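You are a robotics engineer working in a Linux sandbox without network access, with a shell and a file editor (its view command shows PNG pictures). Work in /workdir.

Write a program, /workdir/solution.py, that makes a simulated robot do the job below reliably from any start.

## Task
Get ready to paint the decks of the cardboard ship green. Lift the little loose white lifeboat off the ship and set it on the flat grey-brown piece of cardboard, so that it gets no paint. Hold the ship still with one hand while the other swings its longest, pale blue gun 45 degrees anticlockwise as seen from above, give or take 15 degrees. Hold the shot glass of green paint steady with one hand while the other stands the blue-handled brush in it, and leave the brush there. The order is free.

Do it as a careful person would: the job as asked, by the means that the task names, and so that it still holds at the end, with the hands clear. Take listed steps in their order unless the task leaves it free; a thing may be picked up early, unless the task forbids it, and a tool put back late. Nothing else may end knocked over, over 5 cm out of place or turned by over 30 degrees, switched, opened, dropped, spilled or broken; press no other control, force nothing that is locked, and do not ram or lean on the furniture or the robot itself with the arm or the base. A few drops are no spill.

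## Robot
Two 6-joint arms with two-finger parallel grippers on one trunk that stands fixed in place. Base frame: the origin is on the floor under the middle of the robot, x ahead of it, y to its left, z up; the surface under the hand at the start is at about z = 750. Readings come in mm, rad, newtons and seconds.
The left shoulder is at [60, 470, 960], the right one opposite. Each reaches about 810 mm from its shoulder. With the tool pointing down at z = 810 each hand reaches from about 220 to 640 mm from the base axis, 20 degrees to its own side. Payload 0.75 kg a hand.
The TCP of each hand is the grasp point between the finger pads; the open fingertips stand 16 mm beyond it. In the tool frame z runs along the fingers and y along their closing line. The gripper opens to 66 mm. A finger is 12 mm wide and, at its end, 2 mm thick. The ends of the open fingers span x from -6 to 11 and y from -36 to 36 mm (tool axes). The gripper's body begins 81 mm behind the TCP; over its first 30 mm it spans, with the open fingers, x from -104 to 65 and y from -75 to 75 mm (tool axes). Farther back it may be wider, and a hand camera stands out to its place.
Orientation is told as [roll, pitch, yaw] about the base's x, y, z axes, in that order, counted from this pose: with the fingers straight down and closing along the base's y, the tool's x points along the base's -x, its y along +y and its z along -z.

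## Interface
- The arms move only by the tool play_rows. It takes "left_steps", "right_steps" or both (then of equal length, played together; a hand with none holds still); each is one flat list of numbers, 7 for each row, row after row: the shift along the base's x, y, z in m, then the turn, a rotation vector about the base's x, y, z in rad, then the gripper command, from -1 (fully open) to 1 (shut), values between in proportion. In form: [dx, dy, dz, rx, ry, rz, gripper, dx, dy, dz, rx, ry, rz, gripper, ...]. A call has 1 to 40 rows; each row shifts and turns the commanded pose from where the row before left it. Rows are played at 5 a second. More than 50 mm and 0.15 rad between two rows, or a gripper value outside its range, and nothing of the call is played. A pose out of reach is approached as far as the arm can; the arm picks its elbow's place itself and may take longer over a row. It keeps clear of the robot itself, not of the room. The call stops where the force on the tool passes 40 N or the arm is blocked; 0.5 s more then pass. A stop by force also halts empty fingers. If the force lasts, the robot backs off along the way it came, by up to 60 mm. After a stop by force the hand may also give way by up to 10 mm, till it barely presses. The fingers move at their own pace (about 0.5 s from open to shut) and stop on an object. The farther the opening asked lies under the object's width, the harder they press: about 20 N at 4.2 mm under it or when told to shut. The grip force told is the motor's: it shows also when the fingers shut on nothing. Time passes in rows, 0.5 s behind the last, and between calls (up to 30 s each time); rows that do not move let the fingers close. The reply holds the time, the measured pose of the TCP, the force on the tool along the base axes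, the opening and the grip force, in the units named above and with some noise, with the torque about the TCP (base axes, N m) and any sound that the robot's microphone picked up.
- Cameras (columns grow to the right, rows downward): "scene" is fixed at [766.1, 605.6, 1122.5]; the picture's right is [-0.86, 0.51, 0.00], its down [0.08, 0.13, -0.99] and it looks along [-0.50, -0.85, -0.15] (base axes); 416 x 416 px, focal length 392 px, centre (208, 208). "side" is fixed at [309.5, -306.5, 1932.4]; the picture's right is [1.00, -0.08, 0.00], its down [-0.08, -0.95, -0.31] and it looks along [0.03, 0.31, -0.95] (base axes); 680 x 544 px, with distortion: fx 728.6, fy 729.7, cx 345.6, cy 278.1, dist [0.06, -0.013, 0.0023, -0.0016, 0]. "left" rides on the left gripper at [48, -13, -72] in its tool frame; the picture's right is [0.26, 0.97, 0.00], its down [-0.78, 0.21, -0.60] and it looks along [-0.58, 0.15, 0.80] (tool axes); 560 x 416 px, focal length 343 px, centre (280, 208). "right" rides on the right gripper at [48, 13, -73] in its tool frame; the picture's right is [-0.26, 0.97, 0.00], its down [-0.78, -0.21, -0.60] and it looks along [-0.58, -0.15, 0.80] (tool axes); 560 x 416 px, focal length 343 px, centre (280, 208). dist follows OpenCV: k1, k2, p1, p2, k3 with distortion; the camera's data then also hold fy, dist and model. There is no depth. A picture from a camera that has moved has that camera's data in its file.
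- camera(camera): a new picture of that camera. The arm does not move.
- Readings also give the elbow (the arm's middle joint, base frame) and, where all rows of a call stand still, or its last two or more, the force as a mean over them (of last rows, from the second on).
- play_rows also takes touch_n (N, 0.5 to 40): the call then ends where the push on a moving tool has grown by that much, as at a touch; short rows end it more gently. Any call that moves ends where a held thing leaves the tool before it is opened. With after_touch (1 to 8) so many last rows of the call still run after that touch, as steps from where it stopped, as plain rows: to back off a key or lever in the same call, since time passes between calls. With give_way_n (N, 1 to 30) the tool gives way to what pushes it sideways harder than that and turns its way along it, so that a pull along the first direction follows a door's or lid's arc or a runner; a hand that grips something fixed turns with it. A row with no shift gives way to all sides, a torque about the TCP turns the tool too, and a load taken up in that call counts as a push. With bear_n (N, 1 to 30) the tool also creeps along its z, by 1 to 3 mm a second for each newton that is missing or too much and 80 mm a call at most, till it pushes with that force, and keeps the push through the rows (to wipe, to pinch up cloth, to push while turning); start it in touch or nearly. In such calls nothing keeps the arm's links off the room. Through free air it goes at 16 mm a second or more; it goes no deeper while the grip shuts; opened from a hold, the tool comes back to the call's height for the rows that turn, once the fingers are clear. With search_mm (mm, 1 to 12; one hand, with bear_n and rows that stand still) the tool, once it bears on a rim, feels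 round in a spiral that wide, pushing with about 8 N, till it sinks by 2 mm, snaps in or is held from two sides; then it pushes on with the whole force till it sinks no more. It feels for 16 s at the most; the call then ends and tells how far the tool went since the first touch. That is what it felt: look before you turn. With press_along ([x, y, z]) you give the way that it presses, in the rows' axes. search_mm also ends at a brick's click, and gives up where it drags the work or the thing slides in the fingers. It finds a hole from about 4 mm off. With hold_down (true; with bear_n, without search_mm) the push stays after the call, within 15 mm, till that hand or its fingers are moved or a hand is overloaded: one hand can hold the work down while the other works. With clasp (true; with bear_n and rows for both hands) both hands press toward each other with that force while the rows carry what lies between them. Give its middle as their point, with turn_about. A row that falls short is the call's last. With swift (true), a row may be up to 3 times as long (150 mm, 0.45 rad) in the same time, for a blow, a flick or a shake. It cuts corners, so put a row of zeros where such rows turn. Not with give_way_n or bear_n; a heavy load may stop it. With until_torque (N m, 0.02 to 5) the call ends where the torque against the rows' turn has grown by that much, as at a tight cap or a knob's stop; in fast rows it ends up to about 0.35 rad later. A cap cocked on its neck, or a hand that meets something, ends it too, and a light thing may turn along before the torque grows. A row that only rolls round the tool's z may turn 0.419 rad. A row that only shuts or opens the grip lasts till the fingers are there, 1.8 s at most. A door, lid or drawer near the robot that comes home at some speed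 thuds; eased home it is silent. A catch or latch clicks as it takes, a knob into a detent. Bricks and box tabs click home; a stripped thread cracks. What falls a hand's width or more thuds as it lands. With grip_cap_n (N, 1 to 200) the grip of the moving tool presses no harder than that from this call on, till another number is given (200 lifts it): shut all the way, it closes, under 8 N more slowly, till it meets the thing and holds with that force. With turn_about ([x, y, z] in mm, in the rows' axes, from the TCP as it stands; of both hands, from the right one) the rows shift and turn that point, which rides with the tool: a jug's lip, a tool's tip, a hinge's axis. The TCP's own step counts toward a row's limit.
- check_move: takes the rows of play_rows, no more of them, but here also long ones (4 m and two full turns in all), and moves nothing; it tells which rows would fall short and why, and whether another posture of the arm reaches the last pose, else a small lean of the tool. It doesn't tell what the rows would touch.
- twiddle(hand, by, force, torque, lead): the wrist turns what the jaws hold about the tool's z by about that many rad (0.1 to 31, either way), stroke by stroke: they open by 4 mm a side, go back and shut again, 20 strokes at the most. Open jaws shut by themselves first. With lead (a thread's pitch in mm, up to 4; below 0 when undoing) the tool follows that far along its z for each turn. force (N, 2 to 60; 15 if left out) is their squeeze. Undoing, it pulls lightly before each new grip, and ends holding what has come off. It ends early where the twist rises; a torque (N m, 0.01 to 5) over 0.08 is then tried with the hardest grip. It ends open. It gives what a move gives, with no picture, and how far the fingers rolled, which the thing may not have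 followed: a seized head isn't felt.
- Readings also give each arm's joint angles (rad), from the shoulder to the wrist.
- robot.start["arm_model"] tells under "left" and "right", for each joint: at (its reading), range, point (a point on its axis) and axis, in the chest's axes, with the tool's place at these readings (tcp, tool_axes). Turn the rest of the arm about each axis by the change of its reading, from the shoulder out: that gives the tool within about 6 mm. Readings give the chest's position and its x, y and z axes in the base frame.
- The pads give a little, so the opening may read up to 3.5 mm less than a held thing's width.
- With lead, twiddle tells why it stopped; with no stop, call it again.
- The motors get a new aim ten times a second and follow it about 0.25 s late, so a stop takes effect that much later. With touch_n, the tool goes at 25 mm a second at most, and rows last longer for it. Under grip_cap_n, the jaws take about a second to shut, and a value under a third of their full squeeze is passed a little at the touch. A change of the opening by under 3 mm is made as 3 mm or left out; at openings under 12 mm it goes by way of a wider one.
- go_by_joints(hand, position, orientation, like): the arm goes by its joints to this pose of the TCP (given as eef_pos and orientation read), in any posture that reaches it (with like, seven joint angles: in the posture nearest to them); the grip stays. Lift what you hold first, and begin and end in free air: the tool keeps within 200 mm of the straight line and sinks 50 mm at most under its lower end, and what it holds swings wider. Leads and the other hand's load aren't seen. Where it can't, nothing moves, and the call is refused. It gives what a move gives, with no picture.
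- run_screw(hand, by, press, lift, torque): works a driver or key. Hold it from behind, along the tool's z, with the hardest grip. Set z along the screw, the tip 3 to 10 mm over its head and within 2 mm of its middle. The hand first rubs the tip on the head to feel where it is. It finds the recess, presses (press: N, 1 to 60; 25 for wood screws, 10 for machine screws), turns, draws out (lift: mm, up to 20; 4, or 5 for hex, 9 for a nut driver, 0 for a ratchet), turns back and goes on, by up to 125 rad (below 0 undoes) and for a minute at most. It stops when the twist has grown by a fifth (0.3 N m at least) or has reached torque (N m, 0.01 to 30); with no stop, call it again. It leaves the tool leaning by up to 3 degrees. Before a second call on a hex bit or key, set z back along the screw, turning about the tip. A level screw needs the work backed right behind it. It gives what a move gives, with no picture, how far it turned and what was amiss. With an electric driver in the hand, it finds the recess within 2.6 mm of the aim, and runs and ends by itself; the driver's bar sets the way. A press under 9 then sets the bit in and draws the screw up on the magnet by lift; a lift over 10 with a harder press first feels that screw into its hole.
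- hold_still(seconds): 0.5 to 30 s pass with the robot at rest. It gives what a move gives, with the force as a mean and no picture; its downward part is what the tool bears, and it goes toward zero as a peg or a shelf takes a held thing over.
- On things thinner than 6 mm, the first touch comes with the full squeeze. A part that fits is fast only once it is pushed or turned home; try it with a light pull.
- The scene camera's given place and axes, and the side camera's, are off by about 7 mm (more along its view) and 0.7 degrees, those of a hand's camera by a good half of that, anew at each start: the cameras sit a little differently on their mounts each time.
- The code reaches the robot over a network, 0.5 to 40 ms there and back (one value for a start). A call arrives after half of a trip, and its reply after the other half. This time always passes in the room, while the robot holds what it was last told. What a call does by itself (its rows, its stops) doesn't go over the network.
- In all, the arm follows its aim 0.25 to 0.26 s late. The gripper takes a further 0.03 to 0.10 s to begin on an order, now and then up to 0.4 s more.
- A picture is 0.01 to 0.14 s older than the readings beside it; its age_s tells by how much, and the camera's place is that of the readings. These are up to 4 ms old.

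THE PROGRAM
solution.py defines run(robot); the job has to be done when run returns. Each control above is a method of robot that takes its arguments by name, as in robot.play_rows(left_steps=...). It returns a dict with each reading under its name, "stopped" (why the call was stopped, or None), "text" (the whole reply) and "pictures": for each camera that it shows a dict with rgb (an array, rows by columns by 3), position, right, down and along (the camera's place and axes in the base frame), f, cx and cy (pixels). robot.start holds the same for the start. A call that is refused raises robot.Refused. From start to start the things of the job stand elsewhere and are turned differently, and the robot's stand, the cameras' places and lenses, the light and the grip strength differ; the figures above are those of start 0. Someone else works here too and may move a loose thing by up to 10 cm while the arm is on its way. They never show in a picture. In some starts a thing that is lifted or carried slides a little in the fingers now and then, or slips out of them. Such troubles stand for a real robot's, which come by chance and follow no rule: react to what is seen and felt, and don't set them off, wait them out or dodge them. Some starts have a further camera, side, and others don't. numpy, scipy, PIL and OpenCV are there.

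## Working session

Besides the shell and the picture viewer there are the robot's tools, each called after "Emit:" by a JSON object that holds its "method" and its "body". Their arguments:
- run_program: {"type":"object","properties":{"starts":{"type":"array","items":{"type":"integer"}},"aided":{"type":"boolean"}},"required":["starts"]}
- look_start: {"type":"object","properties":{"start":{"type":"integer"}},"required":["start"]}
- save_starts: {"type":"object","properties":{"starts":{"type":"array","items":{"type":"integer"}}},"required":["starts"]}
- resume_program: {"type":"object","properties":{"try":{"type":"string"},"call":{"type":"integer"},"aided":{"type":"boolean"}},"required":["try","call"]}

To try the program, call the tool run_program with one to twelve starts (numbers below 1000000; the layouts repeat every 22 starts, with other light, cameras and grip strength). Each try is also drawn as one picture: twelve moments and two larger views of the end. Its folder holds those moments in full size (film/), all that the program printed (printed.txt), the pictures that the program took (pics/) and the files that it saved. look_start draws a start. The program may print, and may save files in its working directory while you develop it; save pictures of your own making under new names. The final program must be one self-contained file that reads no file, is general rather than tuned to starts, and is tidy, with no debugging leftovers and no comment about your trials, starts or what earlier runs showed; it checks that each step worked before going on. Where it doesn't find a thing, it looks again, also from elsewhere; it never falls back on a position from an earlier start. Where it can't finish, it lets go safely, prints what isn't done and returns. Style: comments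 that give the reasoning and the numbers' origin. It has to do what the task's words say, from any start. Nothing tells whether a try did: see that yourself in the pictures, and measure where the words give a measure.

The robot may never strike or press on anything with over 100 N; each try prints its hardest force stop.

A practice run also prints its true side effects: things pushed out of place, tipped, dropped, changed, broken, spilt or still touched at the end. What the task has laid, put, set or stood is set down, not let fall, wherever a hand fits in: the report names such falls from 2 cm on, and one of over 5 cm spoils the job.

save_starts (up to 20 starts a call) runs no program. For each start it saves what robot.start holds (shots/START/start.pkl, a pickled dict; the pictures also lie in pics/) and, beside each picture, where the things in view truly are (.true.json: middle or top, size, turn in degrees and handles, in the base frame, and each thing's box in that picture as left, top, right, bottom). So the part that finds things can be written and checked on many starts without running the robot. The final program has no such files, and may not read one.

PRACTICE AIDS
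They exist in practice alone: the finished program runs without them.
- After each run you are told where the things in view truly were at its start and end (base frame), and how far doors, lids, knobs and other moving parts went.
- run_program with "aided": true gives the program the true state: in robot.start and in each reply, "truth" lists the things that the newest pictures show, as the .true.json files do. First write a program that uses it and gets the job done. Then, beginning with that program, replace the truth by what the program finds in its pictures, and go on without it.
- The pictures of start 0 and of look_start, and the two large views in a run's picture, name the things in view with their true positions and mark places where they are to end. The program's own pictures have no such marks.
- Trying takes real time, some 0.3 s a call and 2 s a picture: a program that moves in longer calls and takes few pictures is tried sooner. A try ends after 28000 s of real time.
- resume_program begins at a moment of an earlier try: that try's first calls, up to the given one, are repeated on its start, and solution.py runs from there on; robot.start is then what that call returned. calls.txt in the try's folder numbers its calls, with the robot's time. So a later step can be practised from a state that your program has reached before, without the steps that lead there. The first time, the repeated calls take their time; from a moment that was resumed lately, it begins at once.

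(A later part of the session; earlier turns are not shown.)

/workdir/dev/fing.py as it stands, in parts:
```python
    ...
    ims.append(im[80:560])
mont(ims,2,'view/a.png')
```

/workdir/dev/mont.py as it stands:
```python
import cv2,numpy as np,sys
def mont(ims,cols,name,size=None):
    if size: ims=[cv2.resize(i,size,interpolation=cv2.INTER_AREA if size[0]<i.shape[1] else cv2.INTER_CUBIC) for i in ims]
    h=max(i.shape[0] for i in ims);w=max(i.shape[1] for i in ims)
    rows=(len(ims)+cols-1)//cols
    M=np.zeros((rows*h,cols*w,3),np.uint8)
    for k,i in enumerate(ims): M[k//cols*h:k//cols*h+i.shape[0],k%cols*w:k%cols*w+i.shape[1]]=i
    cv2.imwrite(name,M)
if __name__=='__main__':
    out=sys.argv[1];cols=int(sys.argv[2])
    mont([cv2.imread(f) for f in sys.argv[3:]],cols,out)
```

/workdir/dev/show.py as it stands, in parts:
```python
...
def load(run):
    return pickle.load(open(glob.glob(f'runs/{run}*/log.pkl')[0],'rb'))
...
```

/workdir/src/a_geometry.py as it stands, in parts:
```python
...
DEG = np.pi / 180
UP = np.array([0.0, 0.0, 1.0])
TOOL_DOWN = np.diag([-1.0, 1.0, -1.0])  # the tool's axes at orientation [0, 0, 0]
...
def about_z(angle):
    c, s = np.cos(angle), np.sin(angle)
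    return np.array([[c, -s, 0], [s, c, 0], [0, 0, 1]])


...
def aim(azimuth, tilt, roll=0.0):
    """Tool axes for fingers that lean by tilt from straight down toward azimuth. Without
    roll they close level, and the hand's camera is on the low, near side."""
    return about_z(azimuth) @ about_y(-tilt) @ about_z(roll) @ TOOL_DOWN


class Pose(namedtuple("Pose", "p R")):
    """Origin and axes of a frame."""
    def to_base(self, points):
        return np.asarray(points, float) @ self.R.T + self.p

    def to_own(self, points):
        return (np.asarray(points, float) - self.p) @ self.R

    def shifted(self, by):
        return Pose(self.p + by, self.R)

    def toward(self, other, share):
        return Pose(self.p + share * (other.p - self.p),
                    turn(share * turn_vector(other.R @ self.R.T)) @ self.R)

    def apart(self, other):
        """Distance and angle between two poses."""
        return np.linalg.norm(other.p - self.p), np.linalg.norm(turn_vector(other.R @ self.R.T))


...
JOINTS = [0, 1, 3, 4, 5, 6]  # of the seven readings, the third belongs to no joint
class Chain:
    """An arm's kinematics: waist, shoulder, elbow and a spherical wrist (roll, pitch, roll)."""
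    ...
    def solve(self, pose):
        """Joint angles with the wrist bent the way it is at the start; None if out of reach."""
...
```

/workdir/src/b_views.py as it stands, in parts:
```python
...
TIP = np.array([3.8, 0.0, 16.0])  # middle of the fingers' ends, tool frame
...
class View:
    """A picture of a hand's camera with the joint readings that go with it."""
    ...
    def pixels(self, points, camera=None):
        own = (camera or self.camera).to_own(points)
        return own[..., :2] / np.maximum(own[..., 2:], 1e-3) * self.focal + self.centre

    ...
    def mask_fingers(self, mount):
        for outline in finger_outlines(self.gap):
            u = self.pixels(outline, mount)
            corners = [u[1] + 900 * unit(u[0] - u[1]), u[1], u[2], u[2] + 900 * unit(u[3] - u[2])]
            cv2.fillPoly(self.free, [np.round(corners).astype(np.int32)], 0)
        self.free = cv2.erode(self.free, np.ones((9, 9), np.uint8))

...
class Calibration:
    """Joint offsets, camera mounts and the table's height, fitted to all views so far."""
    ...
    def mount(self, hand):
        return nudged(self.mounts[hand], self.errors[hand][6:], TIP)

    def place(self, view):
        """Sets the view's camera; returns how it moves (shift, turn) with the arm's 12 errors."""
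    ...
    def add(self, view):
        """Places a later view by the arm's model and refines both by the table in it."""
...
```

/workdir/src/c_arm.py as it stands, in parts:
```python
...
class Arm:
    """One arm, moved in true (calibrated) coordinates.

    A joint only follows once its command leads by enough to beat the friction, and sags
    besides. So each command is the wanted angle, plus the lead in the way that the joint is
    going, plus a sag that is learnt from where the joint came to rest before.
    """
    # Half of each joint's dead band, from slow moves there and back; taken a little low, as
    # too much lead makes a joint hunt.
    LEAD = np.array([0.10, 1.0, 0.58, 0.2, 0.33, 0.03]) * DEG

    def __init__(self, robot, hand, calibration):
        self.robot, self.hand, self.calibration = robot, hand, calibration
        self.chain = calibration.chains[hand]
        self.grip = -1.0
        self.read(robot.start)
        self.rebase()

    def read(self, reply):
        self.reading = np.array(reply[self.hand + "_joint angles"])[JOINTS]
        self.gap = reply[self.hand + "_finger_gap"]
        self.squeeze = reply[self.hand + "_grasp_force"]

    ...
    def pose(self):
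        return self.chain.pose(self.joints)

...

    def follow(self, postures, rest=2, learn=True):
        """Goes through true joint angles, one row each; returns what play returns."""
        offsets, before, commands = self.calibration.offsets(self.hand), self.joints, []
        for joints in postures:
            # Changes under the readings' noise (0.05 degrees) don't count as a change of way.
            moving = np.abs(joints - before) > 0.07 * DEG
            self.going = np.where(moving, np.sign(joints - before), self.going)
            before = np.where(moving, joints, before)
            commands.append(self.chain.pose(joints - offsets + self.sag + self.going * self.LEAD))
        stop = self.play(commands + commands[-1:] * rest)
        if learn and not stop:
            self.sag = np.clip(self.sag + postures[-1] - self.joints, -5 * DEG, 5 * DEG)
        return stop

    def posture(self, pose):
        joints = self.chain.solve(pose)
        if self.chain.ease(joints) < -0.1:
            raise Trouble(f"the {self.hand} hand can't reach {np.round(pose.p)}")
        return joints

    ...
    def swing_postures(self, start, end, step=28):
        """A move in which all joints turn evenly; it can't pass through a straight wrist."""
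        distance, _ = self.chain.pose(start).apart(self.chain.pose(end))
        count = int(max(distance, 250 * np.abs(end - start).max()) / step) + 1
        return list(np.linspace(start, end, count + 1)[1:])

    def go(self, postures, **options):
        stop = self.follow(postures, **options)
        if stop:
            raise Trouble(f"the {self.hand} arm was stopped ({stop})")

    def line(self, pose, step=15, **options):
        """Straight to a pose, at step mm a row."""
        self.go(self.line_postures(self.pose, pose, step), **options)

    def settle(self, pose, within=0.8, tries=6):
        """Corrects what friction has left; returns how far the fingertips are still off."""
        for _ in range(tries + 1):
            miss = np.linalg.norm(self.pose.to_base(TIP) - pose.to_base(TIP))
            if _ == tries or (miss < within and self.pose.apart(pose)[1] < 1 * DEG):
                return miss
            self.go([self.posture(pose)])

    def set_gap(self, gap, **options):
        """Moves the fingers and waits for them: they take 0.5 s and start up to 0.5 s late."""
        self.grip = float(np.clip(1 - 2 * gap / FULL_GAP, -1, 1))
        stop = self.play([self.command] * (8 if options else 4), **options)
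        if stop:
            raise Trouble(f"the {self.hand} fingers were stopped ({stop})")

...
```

```bash
cd /workdir && python3 - <<'EOF'
s=open('src/c_arm.py').read()
s=s.replace('''    # Half of each joint's dead band, from slow moves there and back; taken a little low, as
    # too much lead makes a joint hunt.
    LEAD = np.array([0.10, 1.0, 0.58, 0.2, 0.33, 0.03]) * DEG
''','''    # Half of each joint's dead band, from slow moves there and back. It changes with the
    # posture; these are its low values, as too much lead makes a joint hunt.
    LEAD = np.array([0.10, 1.05, 0.2, 0.05, 0.15, 0.0]) * DEG
''')
s=s.replace('''        self.reading = np.array(reply[self.hand + "_joint angles"])[JOINTS]
''','''        # The tool's pose is read more finely than the joints, so they are worked out from it.
        axes = Rotation.from_euler("xyz", reply[self.hand + "_orientation"]).as_matrix() @ TOOL_DOWN
        self.reading = self.chain.solve(Pose(np.array(reply[self.hand + "_eef_pos"]), axes))
''')
s=s.replace('''    def follow(self, postures, rest=2, learn=True):''','''    def follow(self, postures, rest=1, learn=1.0):''')
s=s.replace('''            # Changes under the readings' noise (0.05 degrees) don't count as a change of way.
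            moving = np.abs(joints - before) > 0.07 * DEG
            self.going = np.where(moving, np.sign(joints - before), self.going)
            before = np.where(moving, joints, before)
''','''            # The lead changes sides over the first 0.2 degrees of a move the other way.
            self.going = np.clip(self.going + (joints - before) / (0.1 * DEG), -1, 1)
            before = joints
''')
s=s.replace('''        if learn and not stop:
            self.sag = np.clip(self.sag + postures[-1] - self.joints, -5 * DEG, 5 * DEG)''','''        if not stop:
            self.sag = np.clip(self.sag + learn * (postures[-1] - self.joints), -5 * DEG, 5 * DEG)''')
i=s.index('    def settle');j=s.index('    def set_gap')
s=s[:i]+'''    def approach(self, pose, legs=(0.6, 0.3, 0.12, 0.0, 0.0)):
        """Straight to a pose in ever shorter legs, each making good what the last one missed.
        The joints keep their way, so friction stays the same. Returns the fingertips' miss."""
        start = self.pose
        for left in legs:
            self.line(pose.toward(start, left), step=4, learn=0.7)
        return self.pose.to_base(TIP) - pose.to_base(TIP)

'''+s[j:]
open('src/c_arm.py','w').write(s)
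EOF
cat > dev/e7.py <<'EOF'
import pickle,time
def run(robot):
    np.set_printoptions(precision=2,suppress=True,linewidth=200,formatter={'float':lambda x:'%6.2f'%x})
    cal=Calibration({h:Chain(robot.start,h) for h in ('right','left')})
    A={h:Arm(robot,h,cal) for h in cal.chains}
    def swing(a,pose): a.go(a.swing_postures(a.joints,a.posture(pose)))
    for h,other,cases in [('right','left',[((560,-190,900),90,30,'z'),((380,-100,860),60,10,'z'),((250,-50,900),60,10,'z'),((520,-130,990),80,58,'t')]),('left','right',[((560,200,930),-45,45,'t'),((400,100,900),-80,55,'t')])]:
      a=A[h]
      print(a.reading-np.array(robot.start[h+'_joint angles'])[JOINTS])
      swing(A[other],Pose(np.array([300,-480*A[other].chain.signs[0],1090.]),aim(0,0)))
      for p,az,ti,d in cases:
        P=Pose(np.array(p,float),aim(az*DEG,ti*DEG))
        back=UP if d=='z' else -P.R[:,2]
        swing(a,P.shifted(back*60)); print(h,p,'swing',a.pose.p-P.shifted(back*60).p)
        a.line(P.shifted(back*25),step=8); print('  line',a.pose.p-P.shifted(back*25).p)
        for rep in range(2):
            start=P.shifted(back*25)
            for left in (0.6,0.3,0.12,0,0,0):
                Q=P.toward(start,left); a.line(Q,step=4,learn=.7); print('   ',left,a.pose.to_base(TIP)-Q.to_base(TIP), a.pose.apart(Q)[1]/DEG)
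            for k in (4,10,25):
                Q=P.shifted(back*k); a.line(Q,step=4,learn=.7); print('    back',k,a.pose.to_base(TIP)-Q.to_base(TIP))
        a.line(Pose(np.r_[P.p[:2],1050],P.R),step=25)
EOF
cat src/a_geometry.py src/b_views.py src/c_arm.py dev/e7.py > solution.py
```

```text
(no output)
```

Emit:
{"method": "run_program", "body": {"starts": [3], "aided": true}}

```text
start 3: the program ran to its end; ended at 175 s after 128 calls; force stops 0; side effects: none; picture: runs/010_start3/film.png
truly, at the start (base frame, mm): lifeboat middle [570.0, -218.0, 806.0], turned -90.0 degrees; cardboard test panel middle [239.0, -58.0, 751.0], turned -139.0 degrees; cardboard ship middle [585.0, -66.0, 843.0], turned -96.0 degrees; gun turret middle [593.0, 21.0, 849.0], turned to 0.0 degrees (shut 0.0, open 70.0); shot glass of paint middle [425.0, 103.0, 775.0], turned 3.0 degrees; flat paint brush middle [408.0, -245.0, 754.0], turned 73.0 degrees; red flag middle [584.0, -88.0, 938.0], turned -96.0 degrees
truly, at the end (base frame, mm): lifeboat middle [570.0, -218.0, 806.0], turned -90.0 degrees; cardboard test panel middle [239.0, -58.0, 751.0], turned -139.0 degrees; cardboard ship middle [585.0, -66.0, 843.0], turned -96.0 degrees; gun turret middle [593.0, 21.0, 849.0], turned to 0.0 degrees (shut 0.0, open 70.0); shot glass of paint middle [425.0, 103.0, 775.0], turned 3.0 degrees; flat paint brush middle [408.0, -245.0, 754.0], turned 73.0 degrees; red flag middle [584.0, -88.0, 938.0], turned -96.0 degrees; sponge middle [505.0, -425.0, 766.0]; round paint brush middle [465.0, -596.0, 753.0], turned 88.0 degrees; empty shot glass middle [540.0, -525.0, 775.0], turned -90.0 degrees; red paint pot cap middle [560.0, -615.0, 798.0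], turned -90.0 degrees; red paint pot middle [560.0, -615.0, 775.0], turned -90.0 degrees
truly, parts that move: gun turret turns from 0 (shut) to 70 (open) degrees: 0 at the start, 0 to 0 on the way, 0 at the end; lamp arm turns from 0 (shut) to 35 (open) degrees: 0 at the start, 0 to 0 on the way, 0 at the end
.01   0.01] 0.1601609222644227
    0 [ -0.42  -0.48   0.92] 0.13462425527258093
    0 [ -0.12  -0.28   0.52] 0.13462425527257996
    0 [  0.95   1.09   0.50] 0.18560811118373535
    back 4 [  1.13   2.06   3.32]
    back 10 [ -0.34   0.25  -0.90]
    back 25 [  0.67   0.70   0.17]
    0.6 [ -0.97  -0.92  -1.99] 0.22884941656119254
    0.3 [ -1.27  -0.53  -2.68] 0.36484462294076137
    0.12 [ -0.88  -0.87   0.23] 0.1414659403191928
    0 [  0.49   0.22   0.12] 0.16407947718941784
    0 [  1.00  -0.24  -0.34] 0.21758475177182285
    0 [  1.01   0.10   0.90] 0.10969367253160534
    back 4 [  0.17   1.50   3.65]
    back 10 [ -0.50   1.39   0.64]
    back 25 [ -0.01   0.80  -0.03]
[ -1.12  -0.67   0.70   0.02  -0.04  -1.11]
left (560, 200, 930) swing [-11.10  -6.20 -10.73]
  line [ -2.10   0.90  -4.48]
    0.6 [  0.68   1.78  -0.31] 0.39818278034541205
    0.3 [ -0.01   0.42  -0.17] 0.22137302111387847
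    0.12 [ -0.46  -0.23  -0.79] 0.2213730211138674
    0 [ -0.15  -0.02   1.03] 0.21964440979007865
    0 [ -0.23  -0.20  -0.21] 0.16301895357987328
    0 [ -0.02  -0.19  -0.21] 0.08721517040066101
    back 4 [  2.15  -1.27   0.58]
    back 10 [  1.54  -0.10   0.84]
    back 25 [  0.62  -0.45   0.85]
    0.6 [ -2.70   2.87  -0.64] 0.2812467591094451
    0.3 [ -1.00   0.50  -0.95] 0.3435518243484883
    0.12 [ -0.28  -0.06  -0.43] 0.37761158426598257
    0 [  0.19  -0.34  -0.09] 0.15778807973325362
    0 [  1.58  -0.09   0.83] 0.3095668936316916
    0 [  0.77  -0.66   0.61] 0.3077703704920483
    back 4 [  1.02  -0.36  -0.80]
    back 10 [  0.86  -0.83   0.73]
    back 25 [ -0.14  -0.88   0.59]
left (400, 100, 900) swing [ -2.17  -0.10   2.29]
  line [ -4.84   3.53  -4.54]
    0.6 [  0.85   0.35   0.05] 0.26232818079394116
    0.3 [ -0.22  -0.74  -0.32] 0.33837233249463955
    0.12 [  0.15  -0.01   0.16] 0.29203465512285054
    0 [  0.09  -0.29  -0.72] 0.41780244159939334
    0 [  0.90   0.02  -1.02] 0.2495173635721107
    0 [  1.43  -0.65   1.58] 0.5031190984942104
    back 4 [  0.54  -1.78   1.76]
    back 10 [ -0.13  -1.04   0.72]
    back 25 [ -0.33  -0.39   1.68]
    0.6 [ -1.68   3.56  -2.86] 0.374299689008573
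    0.3 [ -1.46   0.93  -1.58] 0.40418785596818574
    0.12 [  0.80   0.11  -0.75] 0.24459079906155592
    0 [  1.58  -1.17   1.38] 0.47928092780161186
    0 [  0.93  -0.61   0.61] 0.12315156494523925
    0 [  0.73  -0.51   0.41] 0.1231515649452238
    back 4 [ -0.46  -1.23   0.51]
    back 10 [ -0.22  -0.67   0.17]
    back 25 [  0.66  -0.19   1.18]
```

```bash
cd /workdir && cat runs/010_start3/printed.txt
```

```text
[  0.00   0.00   0.00  -0.00  -0.00   0.00]
right (560, -190, 900) swing [ -3.30  -2.70 -10.30]
  line [  1.00  -0.40   2.10]
    0.6 [ -0.63   0.17  -1.21] 0.2651076225032176
    0.3 [ -0.57   0.57   0.59] 0.1355974359766465
    0.12 [  0.12  -0.31   0.50] 0.16425039755054535
    0 [  0.13  -0.81  -0.10] 0.1813301658778975
    0 [  0.07  -0.93  -1.41] 0.15163745216486627
    0 [ -0.58  -0.51  -0.90] 0.3730944579662781
    back 4 [ -0.61   0.89  -1.47]
    back 10 [ -1.42   1.08  -2.57]
    back 25 [  0.27  -0.29  -0.43]
    0.6 [  2.01   0.47   3.59] 0.4058459395887225
    0.3 [  0.92  -0.13   2.09] 0.42028417715944
    0.12 [ -0.40   0.31   1.30] 0.025780795760382117
    0 [  0.10  -0.29  -0.20] 0.02578079576038871
    0 [ -0.13  -0.39  -0.70] 0.12301861093064076
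    0 [ -0.32  -0.25  -2.78] 0.4781867864501994
    back 4 [ -1.33  -0.15  -2.98]
    back 10 [ -0.07  -0.42  -0.04]
    back 25 [ -0.55   0.31  -0.33]
right (380, -100, 860) swing [ -4.10  -5.30   7.20]
  line [ -2.10  -0.50  -4.80]
    0.6 [  0.32   0.78   1.20] 0.23432487898736507
    0.3 [  0.69   1.55   1.50] 0.3314526765640344
    0.12 [ -0.10  -0.24  -2.10] 0.3733145423934813
    0 [ -0.11  -0.47   0.40] 0.3269648457438084
    0 [ -0.15  -0.44   0.10] 0.352806204250416
    0 [ -1.05  -1.87  -1.79] 0.6281173353541722
    back 4 [ -0.60  -0.67   0.40]
    back 10 [ -0.05   0.62  -0.60]
    back 25 [  0.85  -0.12  -0.30]
    0.6 [  1.73   1.23   2.90] 0.46308142188380363
    0.3 [  0.54   1.38   0.79] 0.3134447468468719
    0.12 [  0.54   1.38  -0.11] 0.3134447468468694
    0 [  0.05   0.28  -0.80] 0.18404794251293208
    0 [  0.00  -0.03   0.70] 0.22861707849070334
    0 [ -0.62  -0.68   0.60] 0.1162947088950953
    back 4 [ -1.38  -3.29  -3.59]
    back 10 [  0.21   0.96   1.00]
    back 25 [ -0.55  -0.68  -1.20]
right (250, -50, 900) swing [ -0.70   3.90   4.10]
  line [  0.50  -0.90   0.10]
    0.6 [  0.30  -0.61   0.40] 0.27684905187097963
    0.3 [ -0.00   0.29   0.00] 0.163445973930186
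    0.12 [ -0.64  -0.60   0.00] 0.21714152685737698
    0 [ -0.37   0.45  -0.20] 0.27023286444044514
    0 [ -0.47   0.35  -0.40] 0.2702328644404493
    0 [ -0.41  -0.41  -0.80] 0.07510202842672259
    back 4 [ -0.98  -2.79  -0.49]
    back 10 [  0.64   0.29  -0.30]
    back 25 [  0.63  -0.01  -0.70]
    0.6 [ -0.01   2.64   1.89] 0.554261307917566
    0.3 [ -0.39   0.74   1.10] 0.34634782870742
    0.12 [  0.41   0.06   0.70] 0.146362474983744
    0 [  0.42  -0.64   0.20] 0.16558533229525776
    0 [  0.21  -0.74  -0.90] 0.20417610795652424
    0 [  0.23   0.05  -1.60] 0.21016491105589546
    back 4 [ -1.56  -2.17  -1.29]
    back 10 [ -0.69  -0.08   0.50]
    back 25 [  0.43  -0.95   0.30]
right (520, -130, 990) swing [  1.24   2.01  -1.60]
  line [  0.18  -2.22  -0.85]
    0.6 [ -1.85  -0.67  -3.36] 0.5737711597187267
    0.3 [  0.18  -0.23  -1.98] 0.22639771998690478
    0.12 [ -0.80   0.01   0.01] 0.1601609222644227
    0 [ -0.42  -0.48   0.92] 0.13462425527258093
    0 [ -0.12  -0.28   0.52] 0.13462425527257996
    0 [  0.95   1.09   0.50] 0.18560811118373535
    back 4 [  1.13   2.06   3.32]
    back 10 [ -0.34   0.25  -0.90]
    back 25 [  0.67   0.70   0.17]
    0.6 [ -0.97  -0.92  -1.99] 0.22884941656119254
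    0.3 [ -1.27  -0.53  -2.68] 0.36484462294076137
    0.12 [ -0.88  -0.87   0.23] 0.1414659403191928
    0 [  0.49   0.22   0.12] 0.16407947718941784
    0 [  1.00  -0.24  -0.34] 0.21758475177182285
    0 [  1.01   0.10   0.90] 0.10969367253160534
    back 4 [  0.17   1.50   3.65]
    back 10 [ -0.50   1.39   0.64]
    back 25 [ -0.01   0.80  -0.03]
[ -1.12  -0.67   0.70   0.02  -0.04  -1.11]
left (560, 200, 930) swing [-11.10  -6.20 -10.73]
  line [ -2.10   0.90  -4.48]
    0.6 [  0.68   1.78  -0.31] 0.39818278034541205
    0.3 [ -0.01   0.42  -0.17] 0.22137302111387847
    0.12 [ -0.46  -0.23  -0.79] 0.2213730211138674
    0 [ -0.15  -0.02   1.03] 0.21964440979007865
    0 [ -0.23  -0.20  -0.21] 0.16301895357987328
    0 [ -0.02  -0.19  -0.21] 0.08721517040066101
    back 4 [  2.15  -1.27   0.58]
    back 10 [  1.54  -0.10   0.84]
    back 25 [  0.62  -0.45   0.85]
    0.6 [ -2.70   2.87  -0.64] 0.2812467591094451
    0.3 [ -1.00   0.50  -0.95] 0.3435518243484883
    0.12 [ -0.28  -0.06  -0.43] 0.37761158426598257
    0 [  0.19  -0.34  -0.09] 0.15778807973325362
    0 [  1.58  -0.09   0.83] 0.3095668936316916
    0 [  0.77  -0.66   0.61] 0.3077703704920483
    back 4 [  1.02  -0.36  -0.80]
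    back 10 [  0.86  -0.83   0.73]
    back 25 [ -0.14  -0.88   0.59]
left (400, 100, 900) swing [ -2.17  -0.10   2.29]
  line [ -4.84   3.53  -4.54]
    0.6 [  0.85   0.35   0.05] 0.26232818079394116
    0.3 [ -0.22  -0.74  -0.32] 0.33837233249463955
    0.12 [  0.15  -0.01   0.16] 0.29203465512285054
    0 [  0.09  -0.29  -0.72] 0.41780244159939334
    0 [  0.90   0.02  -1.02] 0.2495173635721107
    0 [  1.43  -0.65   1.58] 0.5031190984942104
    back 4 [  0.54  -1.78   1.76]
    back 10 [ -0.13  -1.04   0.72]
    back 25 [ -0.33  -0.39   1.68]
    0.6 [ -1.68   3.56  -2.86] 0.374299689008573
    0.3 [ -1.46   0.93  -1.58] 0.40418785596818574
    0.12 [  0.80   0.11  -0.75] 0.24459079906155592
    0 [  1.58  -1.17   1.38] 0.47928092780161186
    0 [  0.93  -0.61   0.61] 0.12315156494523925
    0 [  0.73  -0.51   0.41] 0.1231515649452238
    back 4 [ -0.46  -1.23   0.51]
    back 10 [ -0.22  -0.67   0.17]
    back 25 [  0.66  -0.19   1.18]
```

```bash
cd /workdir && python3 - <<'EOF'
s=open('src/c_arm.py').read()
i=s.index('    def approach');j=s.index('    def set_gap')
s=s[:i]+'''    def approach(self, pose, start=None):
        """Straight to a pose in ever shorter legs, each making good what the last one missed.
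        The joints keep their way, so their friction stays the same: this lands within 1 mm."""
        start = start or self.pose
        for left in (0.6, 0.3, 0.12, 0.0):
            self.line(pose.toward(start, left), step=4, learn=0.7)
        for _ in range(2):
            if self.miss(pose) > 1.5:
                self.line(pose, learn=0.7)

    def miss(self, pose):
        return np.linalg.norm(self.pose.to_base(TIP) - pose.to_base(TIP))

'''+s[j:]
open('src/c_arm.py','w').write(s)
EOF
cat > dev/lib.py <<'EOF'
import os; os.environ['OMP_NUM_THREADS']='1'
import glob,pickle,sys
sys.path.insert(0,'/workdir/dev')
from mont import mont
import __main__
for f in sorted(glob.glob('/workdir/src/*.py')):
    exec(compile(open(f).read(),f,'exec'),globals())
np.set_printoptions(precision=2,suppress=True,linewidth=200)
def loadcal(run,redo=False):
    d=glob.glob(f'/workdir/runs/{run}*')[0]
    D=pickle.load(open(d+'/log.pkl','rb'))
    cal=Calibration({h:Chain(D['start'],h) for h in ('right','left')})
    V=[]
    for e in D['log']:
        v=View(e['hand'],e['pic'],e['joints'],e['gap']); v.tag=e['tag']; v.truth=e.get('truth'); V.append(v)
    if os.path.exists(d+'/cal.pkl') and not redo:
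        c=pickle.load(open(d+'/cal.pkl','rb'))
        cal.errors,cal.table=c['errors'],c['table']; cal.mounts={h:Pose(*m) for h,m in c['mounts'].items()}
        for v,s in zip(V,c['slack']): v.slack=s; v.mask_fingers(cal.mount(v.hand)); cal.place(v)
    else:
        cal.start([v for v in V if v.tag=='s'])
        for v in V:
            if v.tag!='s': cal.add(v)
        for v in V: cal.place(v)
        pickle.dump(dict(errors=cal.errors,table=cal.table,mounts={h:tuple(m) for h,m in cal.mounts.items()},slack=[v.slack for v in V]),open(d+'/cal.pkl','wb'))
    return cal,V,D
def bgr(v): return v.rgb[:,:,::-1].copy()
EOF
cat > dev/t1.py <<'EOF'
from lib import *
cal,V,D=loadcal('007_start4')
ims=[]
for v in V:
    if v.tag!='s':
        im=bgr(v)[::-1,::-1].copy(); cv2.putText(im,v.tag,(5,18),0,.7,(255,0,255),2); ims.append(im)
mont(ims,3,'view/a.png')
for t in D['start']['truth']: print(t)
EOF
python3 dev/t1.py
```

```text
{'name': 'lifeboat', 'centre': [520.0, -118.0, 806.0], 'size': [46.0, 16.0, 10.0], 'yaw': -90.0, 'tilt': 1, 'foot_top_z': [800.0, 811.0]}
{'name': 'cardboard test panel', 'centre': [243.0, 2.0, 751.0], 'size': [150.0, 90.0, 2.0], 'yaw': -168.0, 'tilt': 0, 'foot_top_z': [750.0, 752.0]}
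{'name': 'cardboard ship', 'centre': [535.0, 34.0, 843.0], 'size': [422.0, 140.0, 186.0], 'yaw': -96.0, 'tilt': 0, 'foot_top_z': [750.0, 936.0]}
{'name': 'gun turret', 'centre': [543.0, 121.0, 849.0], 'handles': [[546.0, 152.0, 854.0]], 'moves': 'turns', 'axis': [0.0, 0.0, 1.0], 'pivot': [542.0, 106.0, 842.0], 'now': 0.0, 'shut_open': [0.0, 70.0]}
{'name': 'shot glass of paint', 'centre': [383.0, 68.0, 775.0], 'size': [43.0, 42.0, 50.0], 'yaw': -61.0, 'tilt': 0, 'foot_top_z': [750.0, 800.0]}
{'name': 'flat paint brush', 'centre': [387.0, -131.0, 754.0], 'size': [253.0, 11.0, 8.0], 'yaw': -81.0, 'tilt': 0, 'foot_top_z': [749.0, 758.0]}
{'name': 'red flag', 'centre': [534.0, 12.0, 938.0], 'size': [14.0, 3.0, 43.0], 'yaw': -96.0, 'tilt': 0, 'foot_top_z': [916.0, 959.0]}
{'name': 'sponge', 'centre': [455.0, -325.0, 766.0], 'corners': [[504.0, -303.0, 753.0], [416.0, -288.0, 753.0], [406.0, -347.0, 767.0], [494.0, -362.0, 779.0]], 'top_z': 782.0}
```

View /workdir/view/a.png

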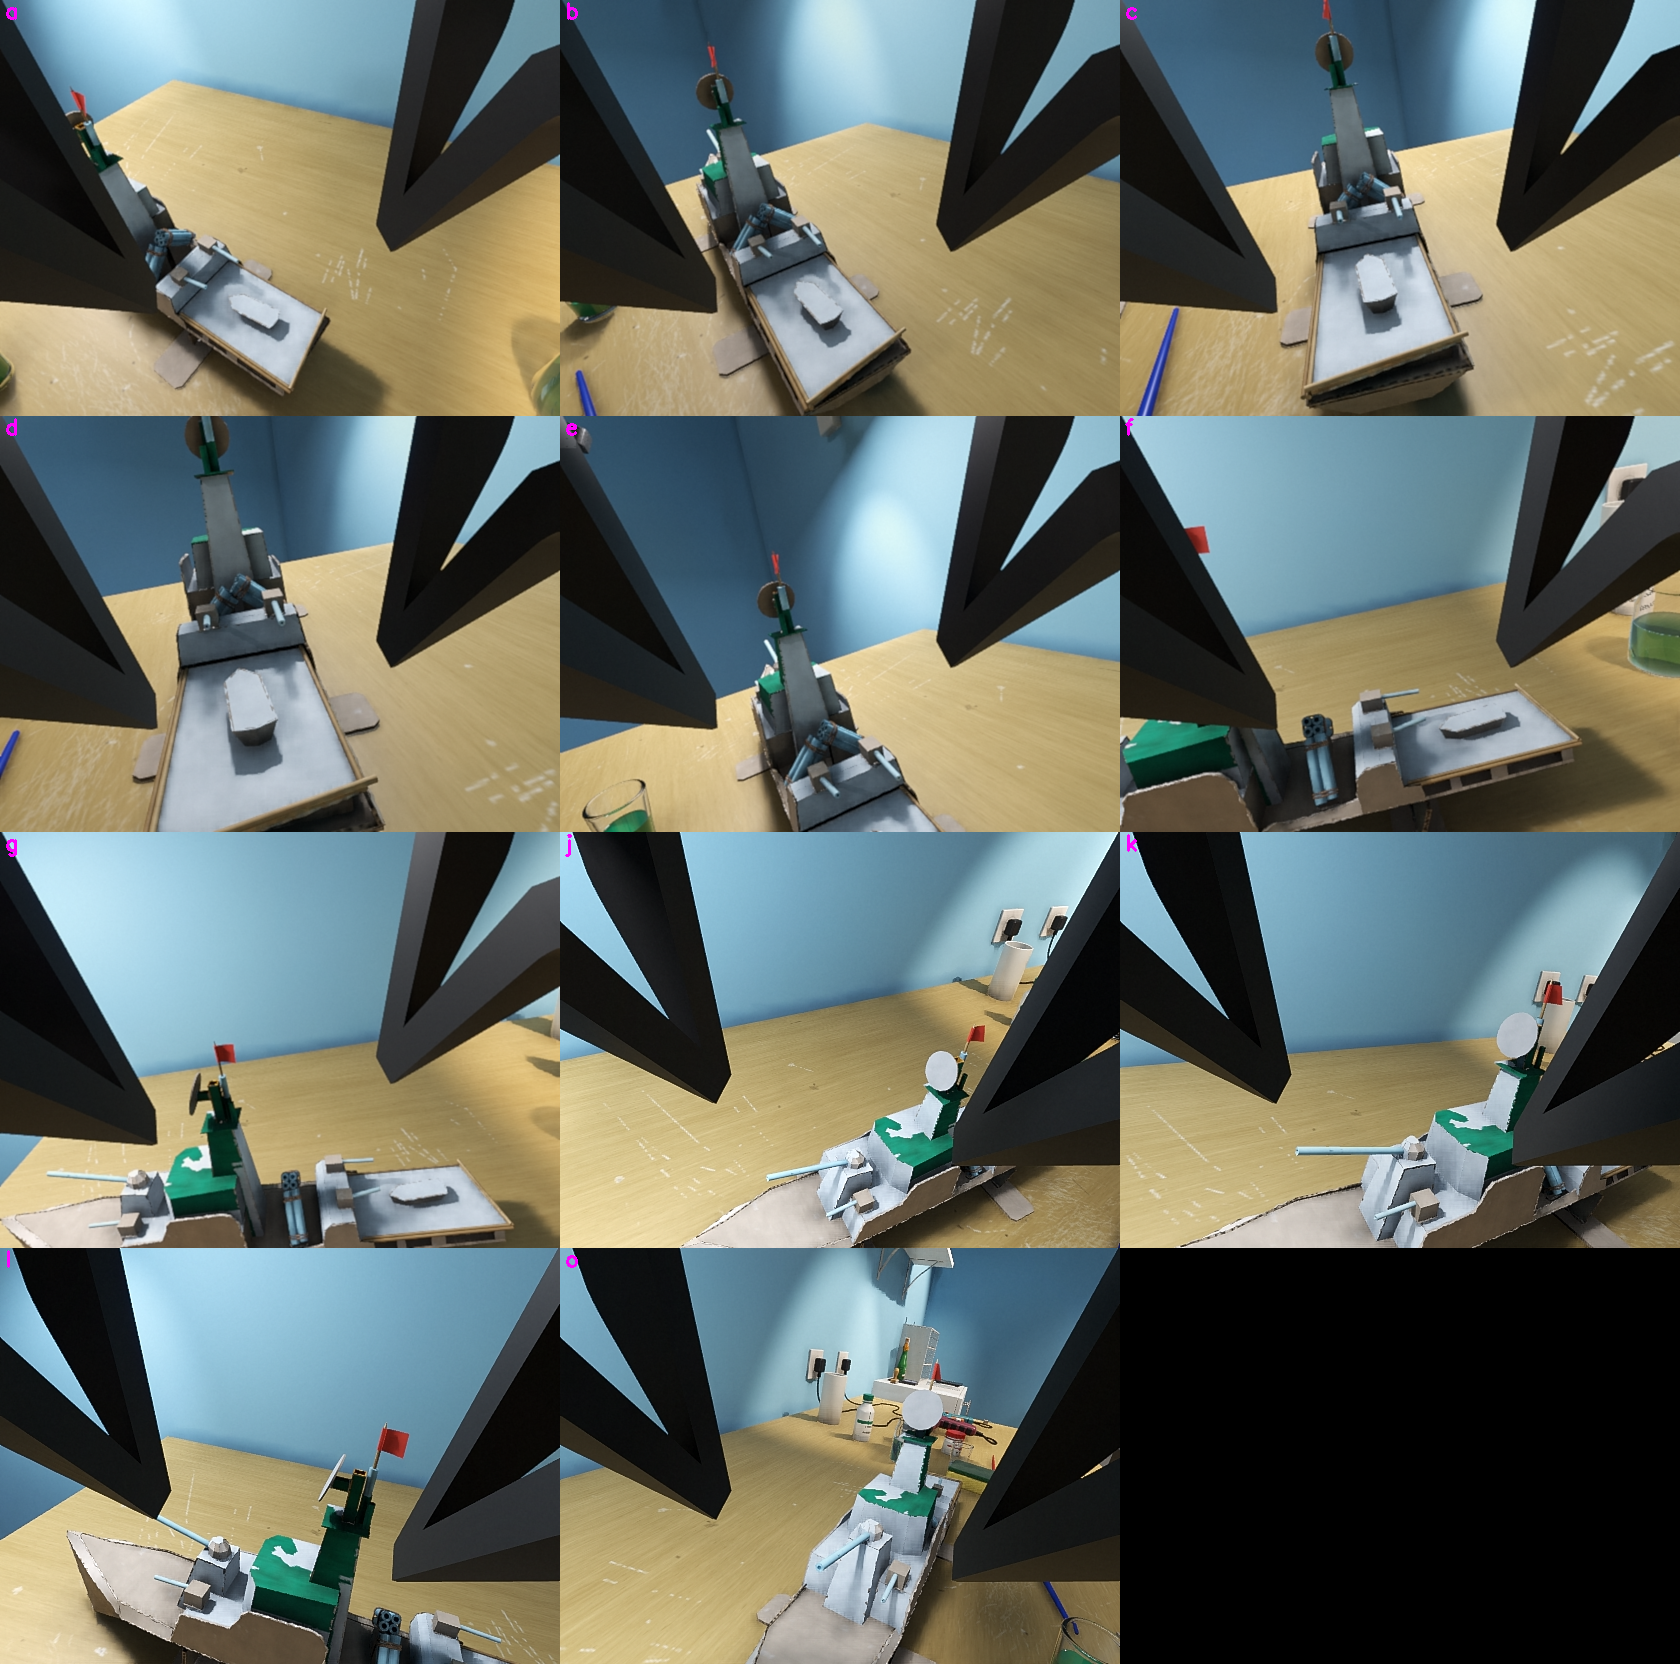

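```bash
cd /workdir && cat > dev/plane.py <<'EOF'
from lib import *
def shipframe(D):
    T={t['name']:t for t in D['start']['truth']}
    c=T['cardboard ship']['centre']; return Pose(np.array([c[0],c[1],750.]),about_z(84*DEG))
def redraw(v,S,axis,val,ra,rb,sc=4,step=10):
    # axis: 0 u const (shows -v,z) ; 1 v const (shows -u,z); 2 z const (shows -u, -v)
    a=np.arange(ra[0],ra[1],1/sc)[::-1]; b=np.arange(rb[0],rb[1],1/sc)
    if axis<2: b=b[::-1]
    A,B=np.meshgrid(a,b); C=np.full_like(A,val)
    P=np.dstack({0:(C,A,B),1:(A,C,B),2:(A,B,C)}[axis])
    u=v.pixels(S.to_base(P)).astype(np.float32)
    im=cv2.remap(bgr(v),u[...,0],u[...,1],cv2.INTER_CUBIC)
    im=np.clip(255*(im/255.)**0.7,0,255).astype(np.uint8)
    ov=im.copy()
    for t in range(int(np.ceil(ra[0]/step))*step,ra[1],step):
        x=int(np.argmin(abs(a-t))); cv2.line(ov,(x,0),(x,len(b)),(255,0,255),1)
    for t in range(int(np.ceil(rb[0]/step))*step,rb[1],step):
        y=int(np.argmin(abs(b-t))); cv2.line(ov,(0,y),(len(a),y),(255,0,255),1)
    im=cv2.addWeighted(im,.75,ov,.25,0)
    for t in range(int(np.ceil(ra[0]/step))*step,ra[1],step):
        if t%(2*step)==0: cv2.putText(im,str(t),(int(np.argmin(abs(a-t)))-10,len(b)-4),0,.4,(0,255,255),1)
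    for t in range(int(np.ceil(rb[0]/step))*step,rb[1],step):
        if t%(2*step)==0: cv2.putText(im,str(t),(2,int(np.argmin(abs(b-t)))+4),0,.4,(0,255,255),1)
    cv2.putText(im,f'{v.tag} {"uvz"[axis]}={val} cam{np.round(S.to_own(v.camera.p))}',(35,14),0,.5,(0,0,255),1)
    return im
EOF
cat > dev/t2.py <<'EOF'
from plane import *
cal,V,D=loadcal('007_start4'); S=shipframe(D); W={v.tag:v for v in V}
ims=[redraw(W[t],S,1,0,(-220,215),(20,215),sc=3.6) for t in 'lg']
mont(ims,1,'view/a.png')
EOF
python3 dev/t2.py
```

```text
(no output)
```

View /workdir/view/a.png

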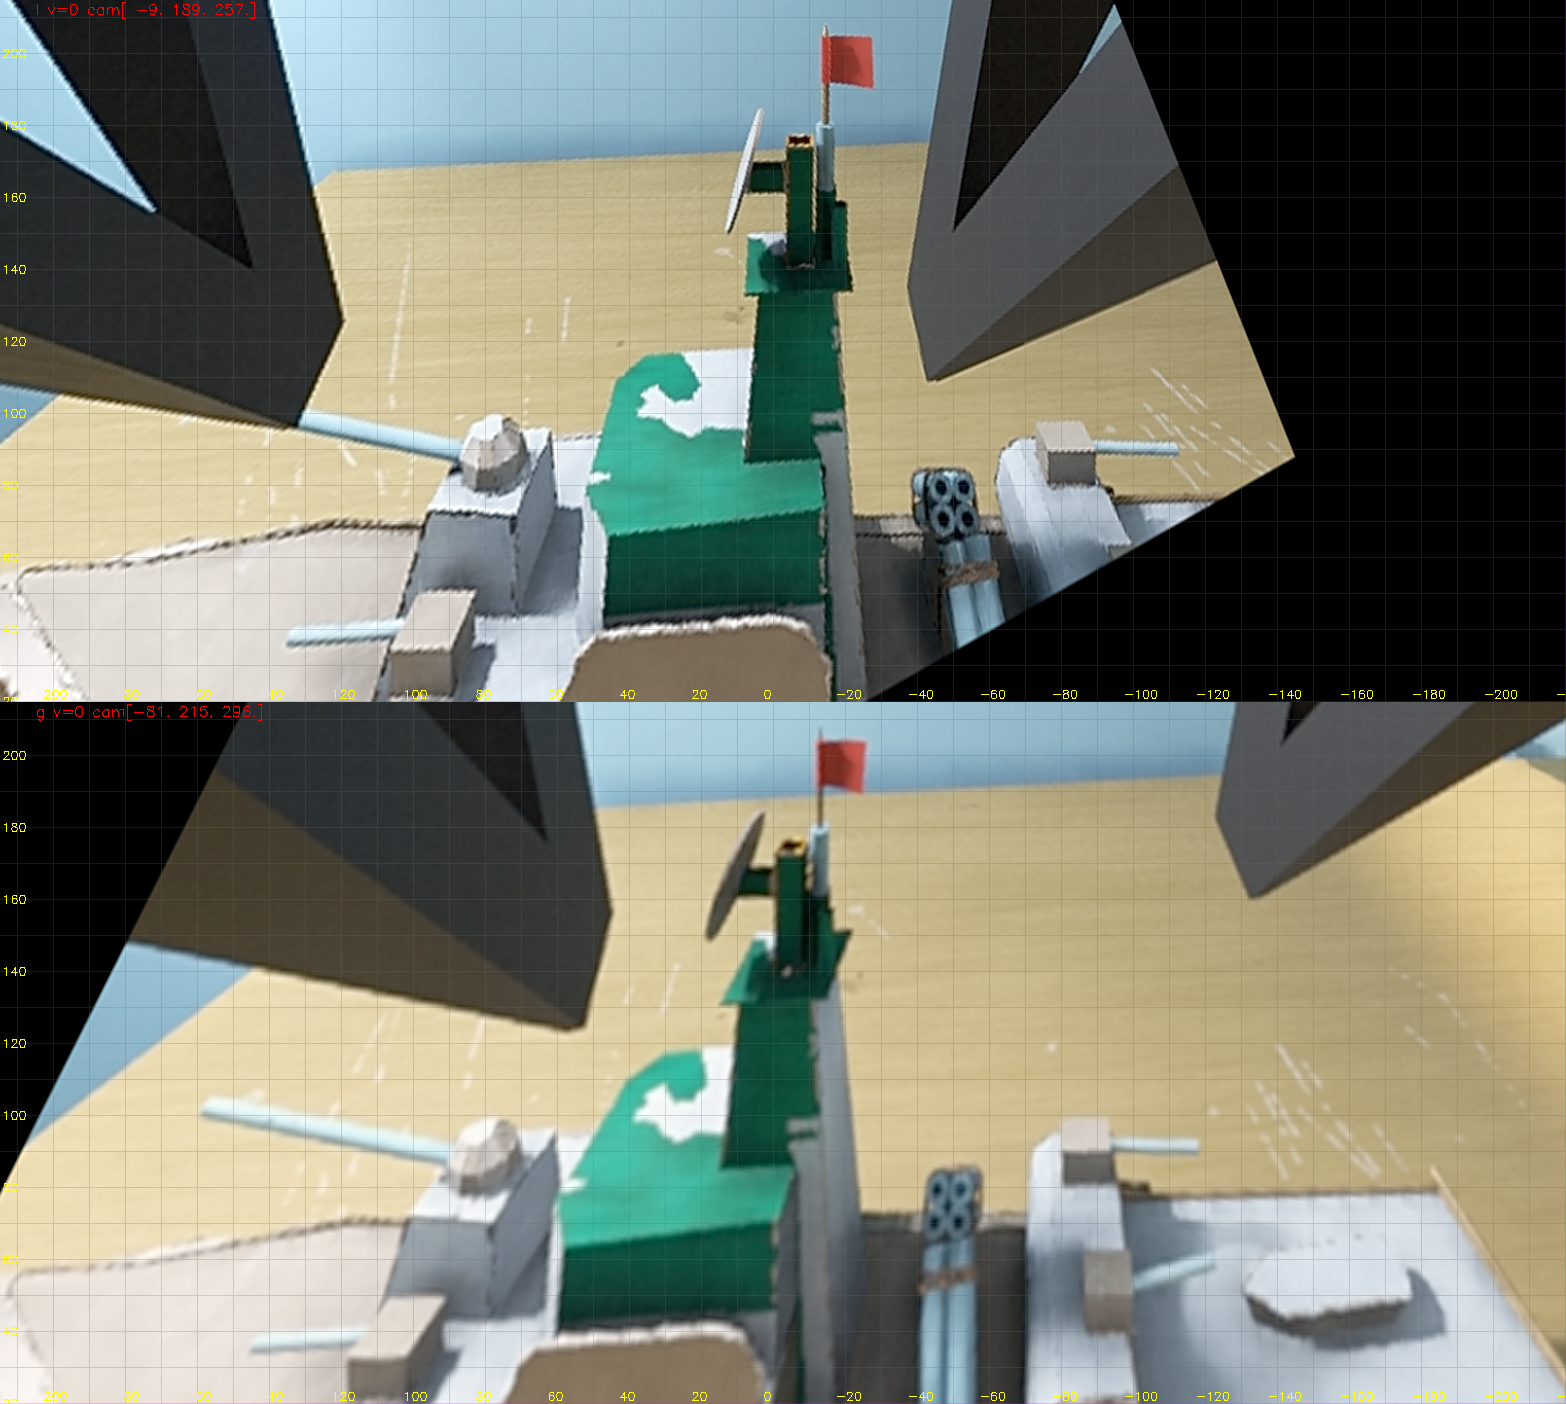

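```bash
cd /workdir && cat > dev/t2.py <<'EOF'
from plane import *
ims=[]
for run in ('007_start4','007_start3'):
  cal,V,D=loadcal(run); S=shipframe(D); W={v.tag:v for v in V}
  print(cal.table,[v.tag for v in V])
  ims+=[redraw(W[t],S,2,60,(-220,-80),(-50,50),sc=3.6) for t in 'acdfg' if t in W]+[redraw(V[1],S,2,60,(-220,-80),(-50,50),sc=3.6)]
mont(ims,3,'view/a.png')
EOF
python3 dev/t2.py
```

```text
750.4665500213949 ['s', 's', 's', 's', 's', 's', 's', 's', 's', 's', 's', 's', 'a', 'b', 'c', 'd', 'e', 'f', 'g', 'j', 'k', 'l', 'o']
748.7115815996275 ['s', 's', 's', 's', 's', 's', 's', 's', 's', 's', 's', 's', 'a', 'b', 'c', 'd', 'e', 'f', 'g', 'j', 'k', 'o']
```

View /workdir/view/a.png

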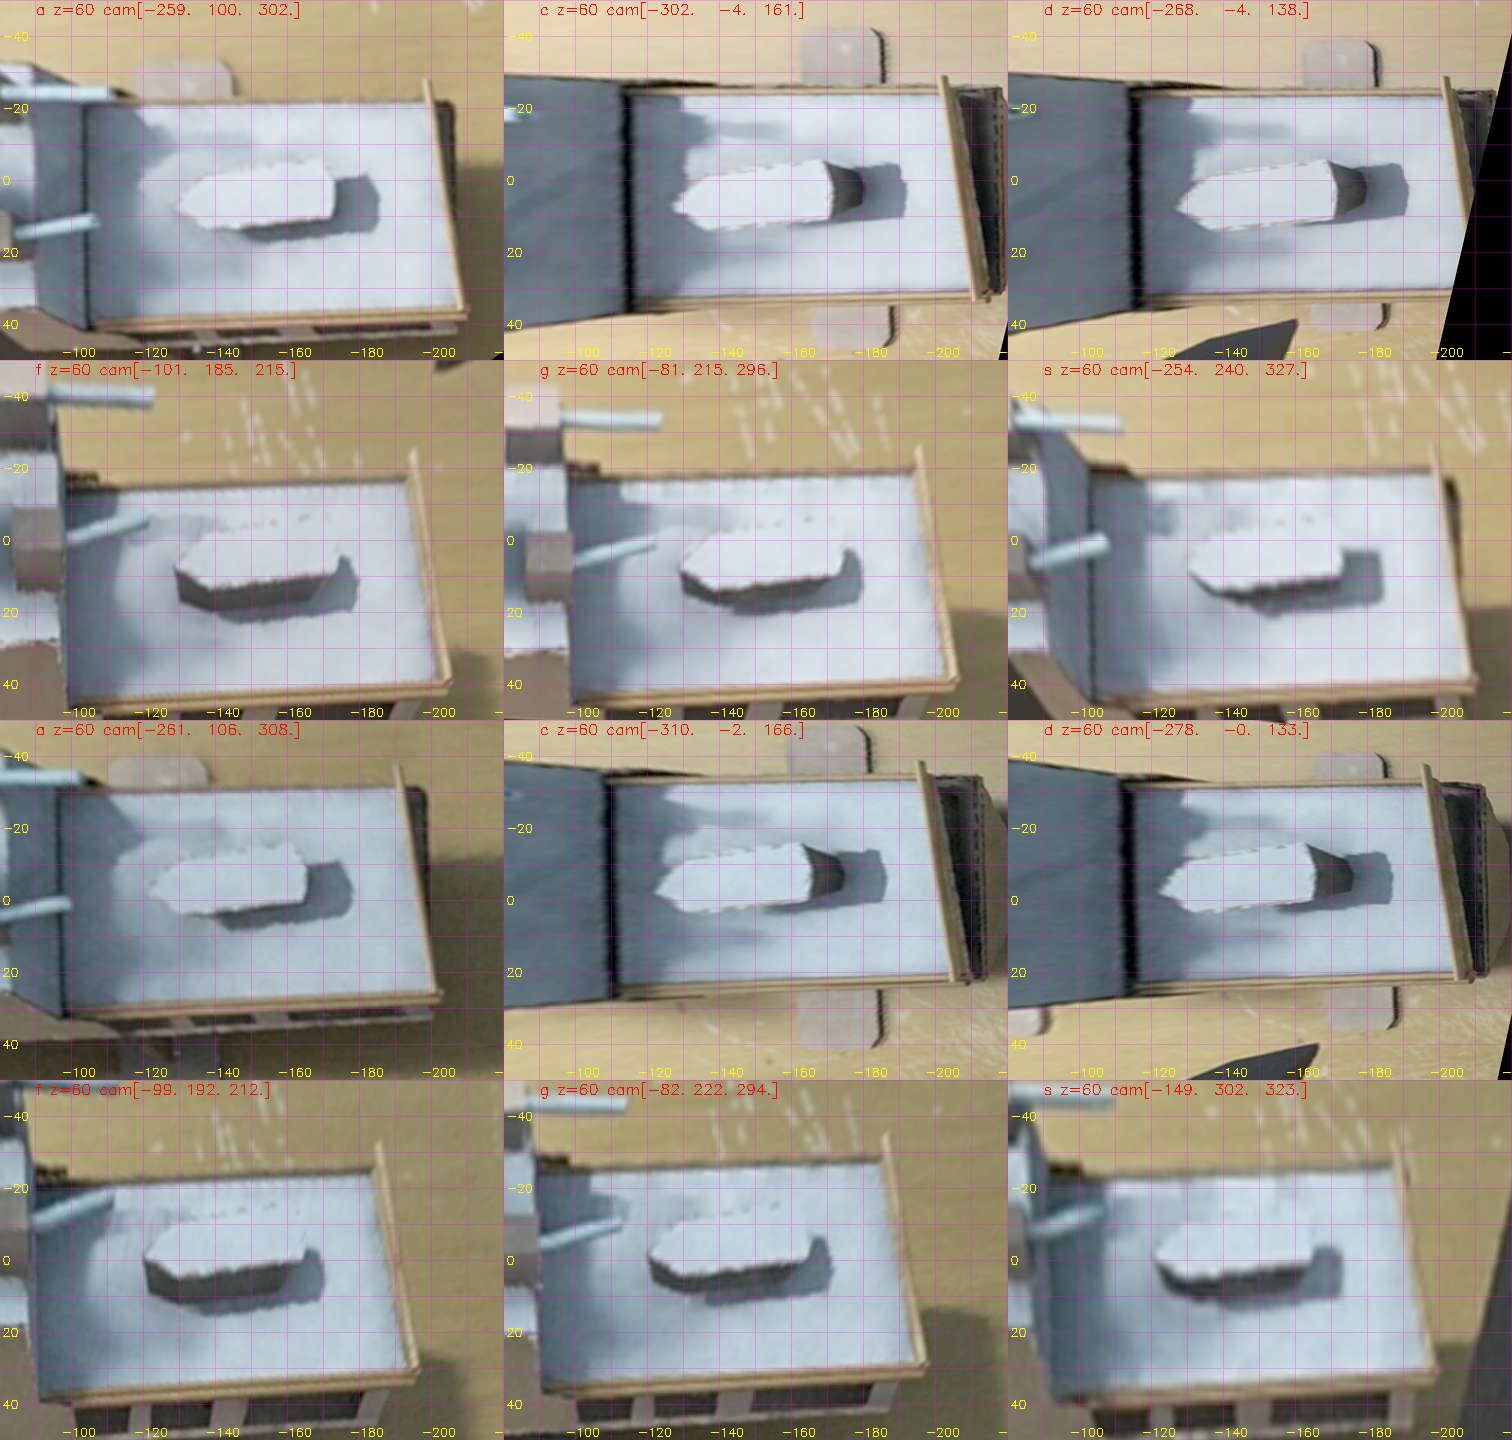

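```bash
cd /workdir
cat > dev/t2.py <<'EOF'
from plane import *
cal,V,D=loadcal('007_start4'); S=shipframe(D); S=Pose(S.to_base([2.7,5,0]),S.R); W={v.tag:v for v in V}
ims=[redraw(W[t],S,2,52,(80,220),(-50,50),sc=3.6) for t in 'jkolg']+[redraw(V[3],S,2,52,(80,220),(-50,50),sc=3.6)]
ims+=[redraw(W[t],S,2,95,(-40,100),(-50,50),sc=3.6) for t in 'jkolg']+[redraw(V[3],S,2,95,(-40,100),(-50,50),sc=3.6)]
mont(ims,3,'view/a.png')
EOF
python3 dev/t2.py
```

```text
(no output)
```

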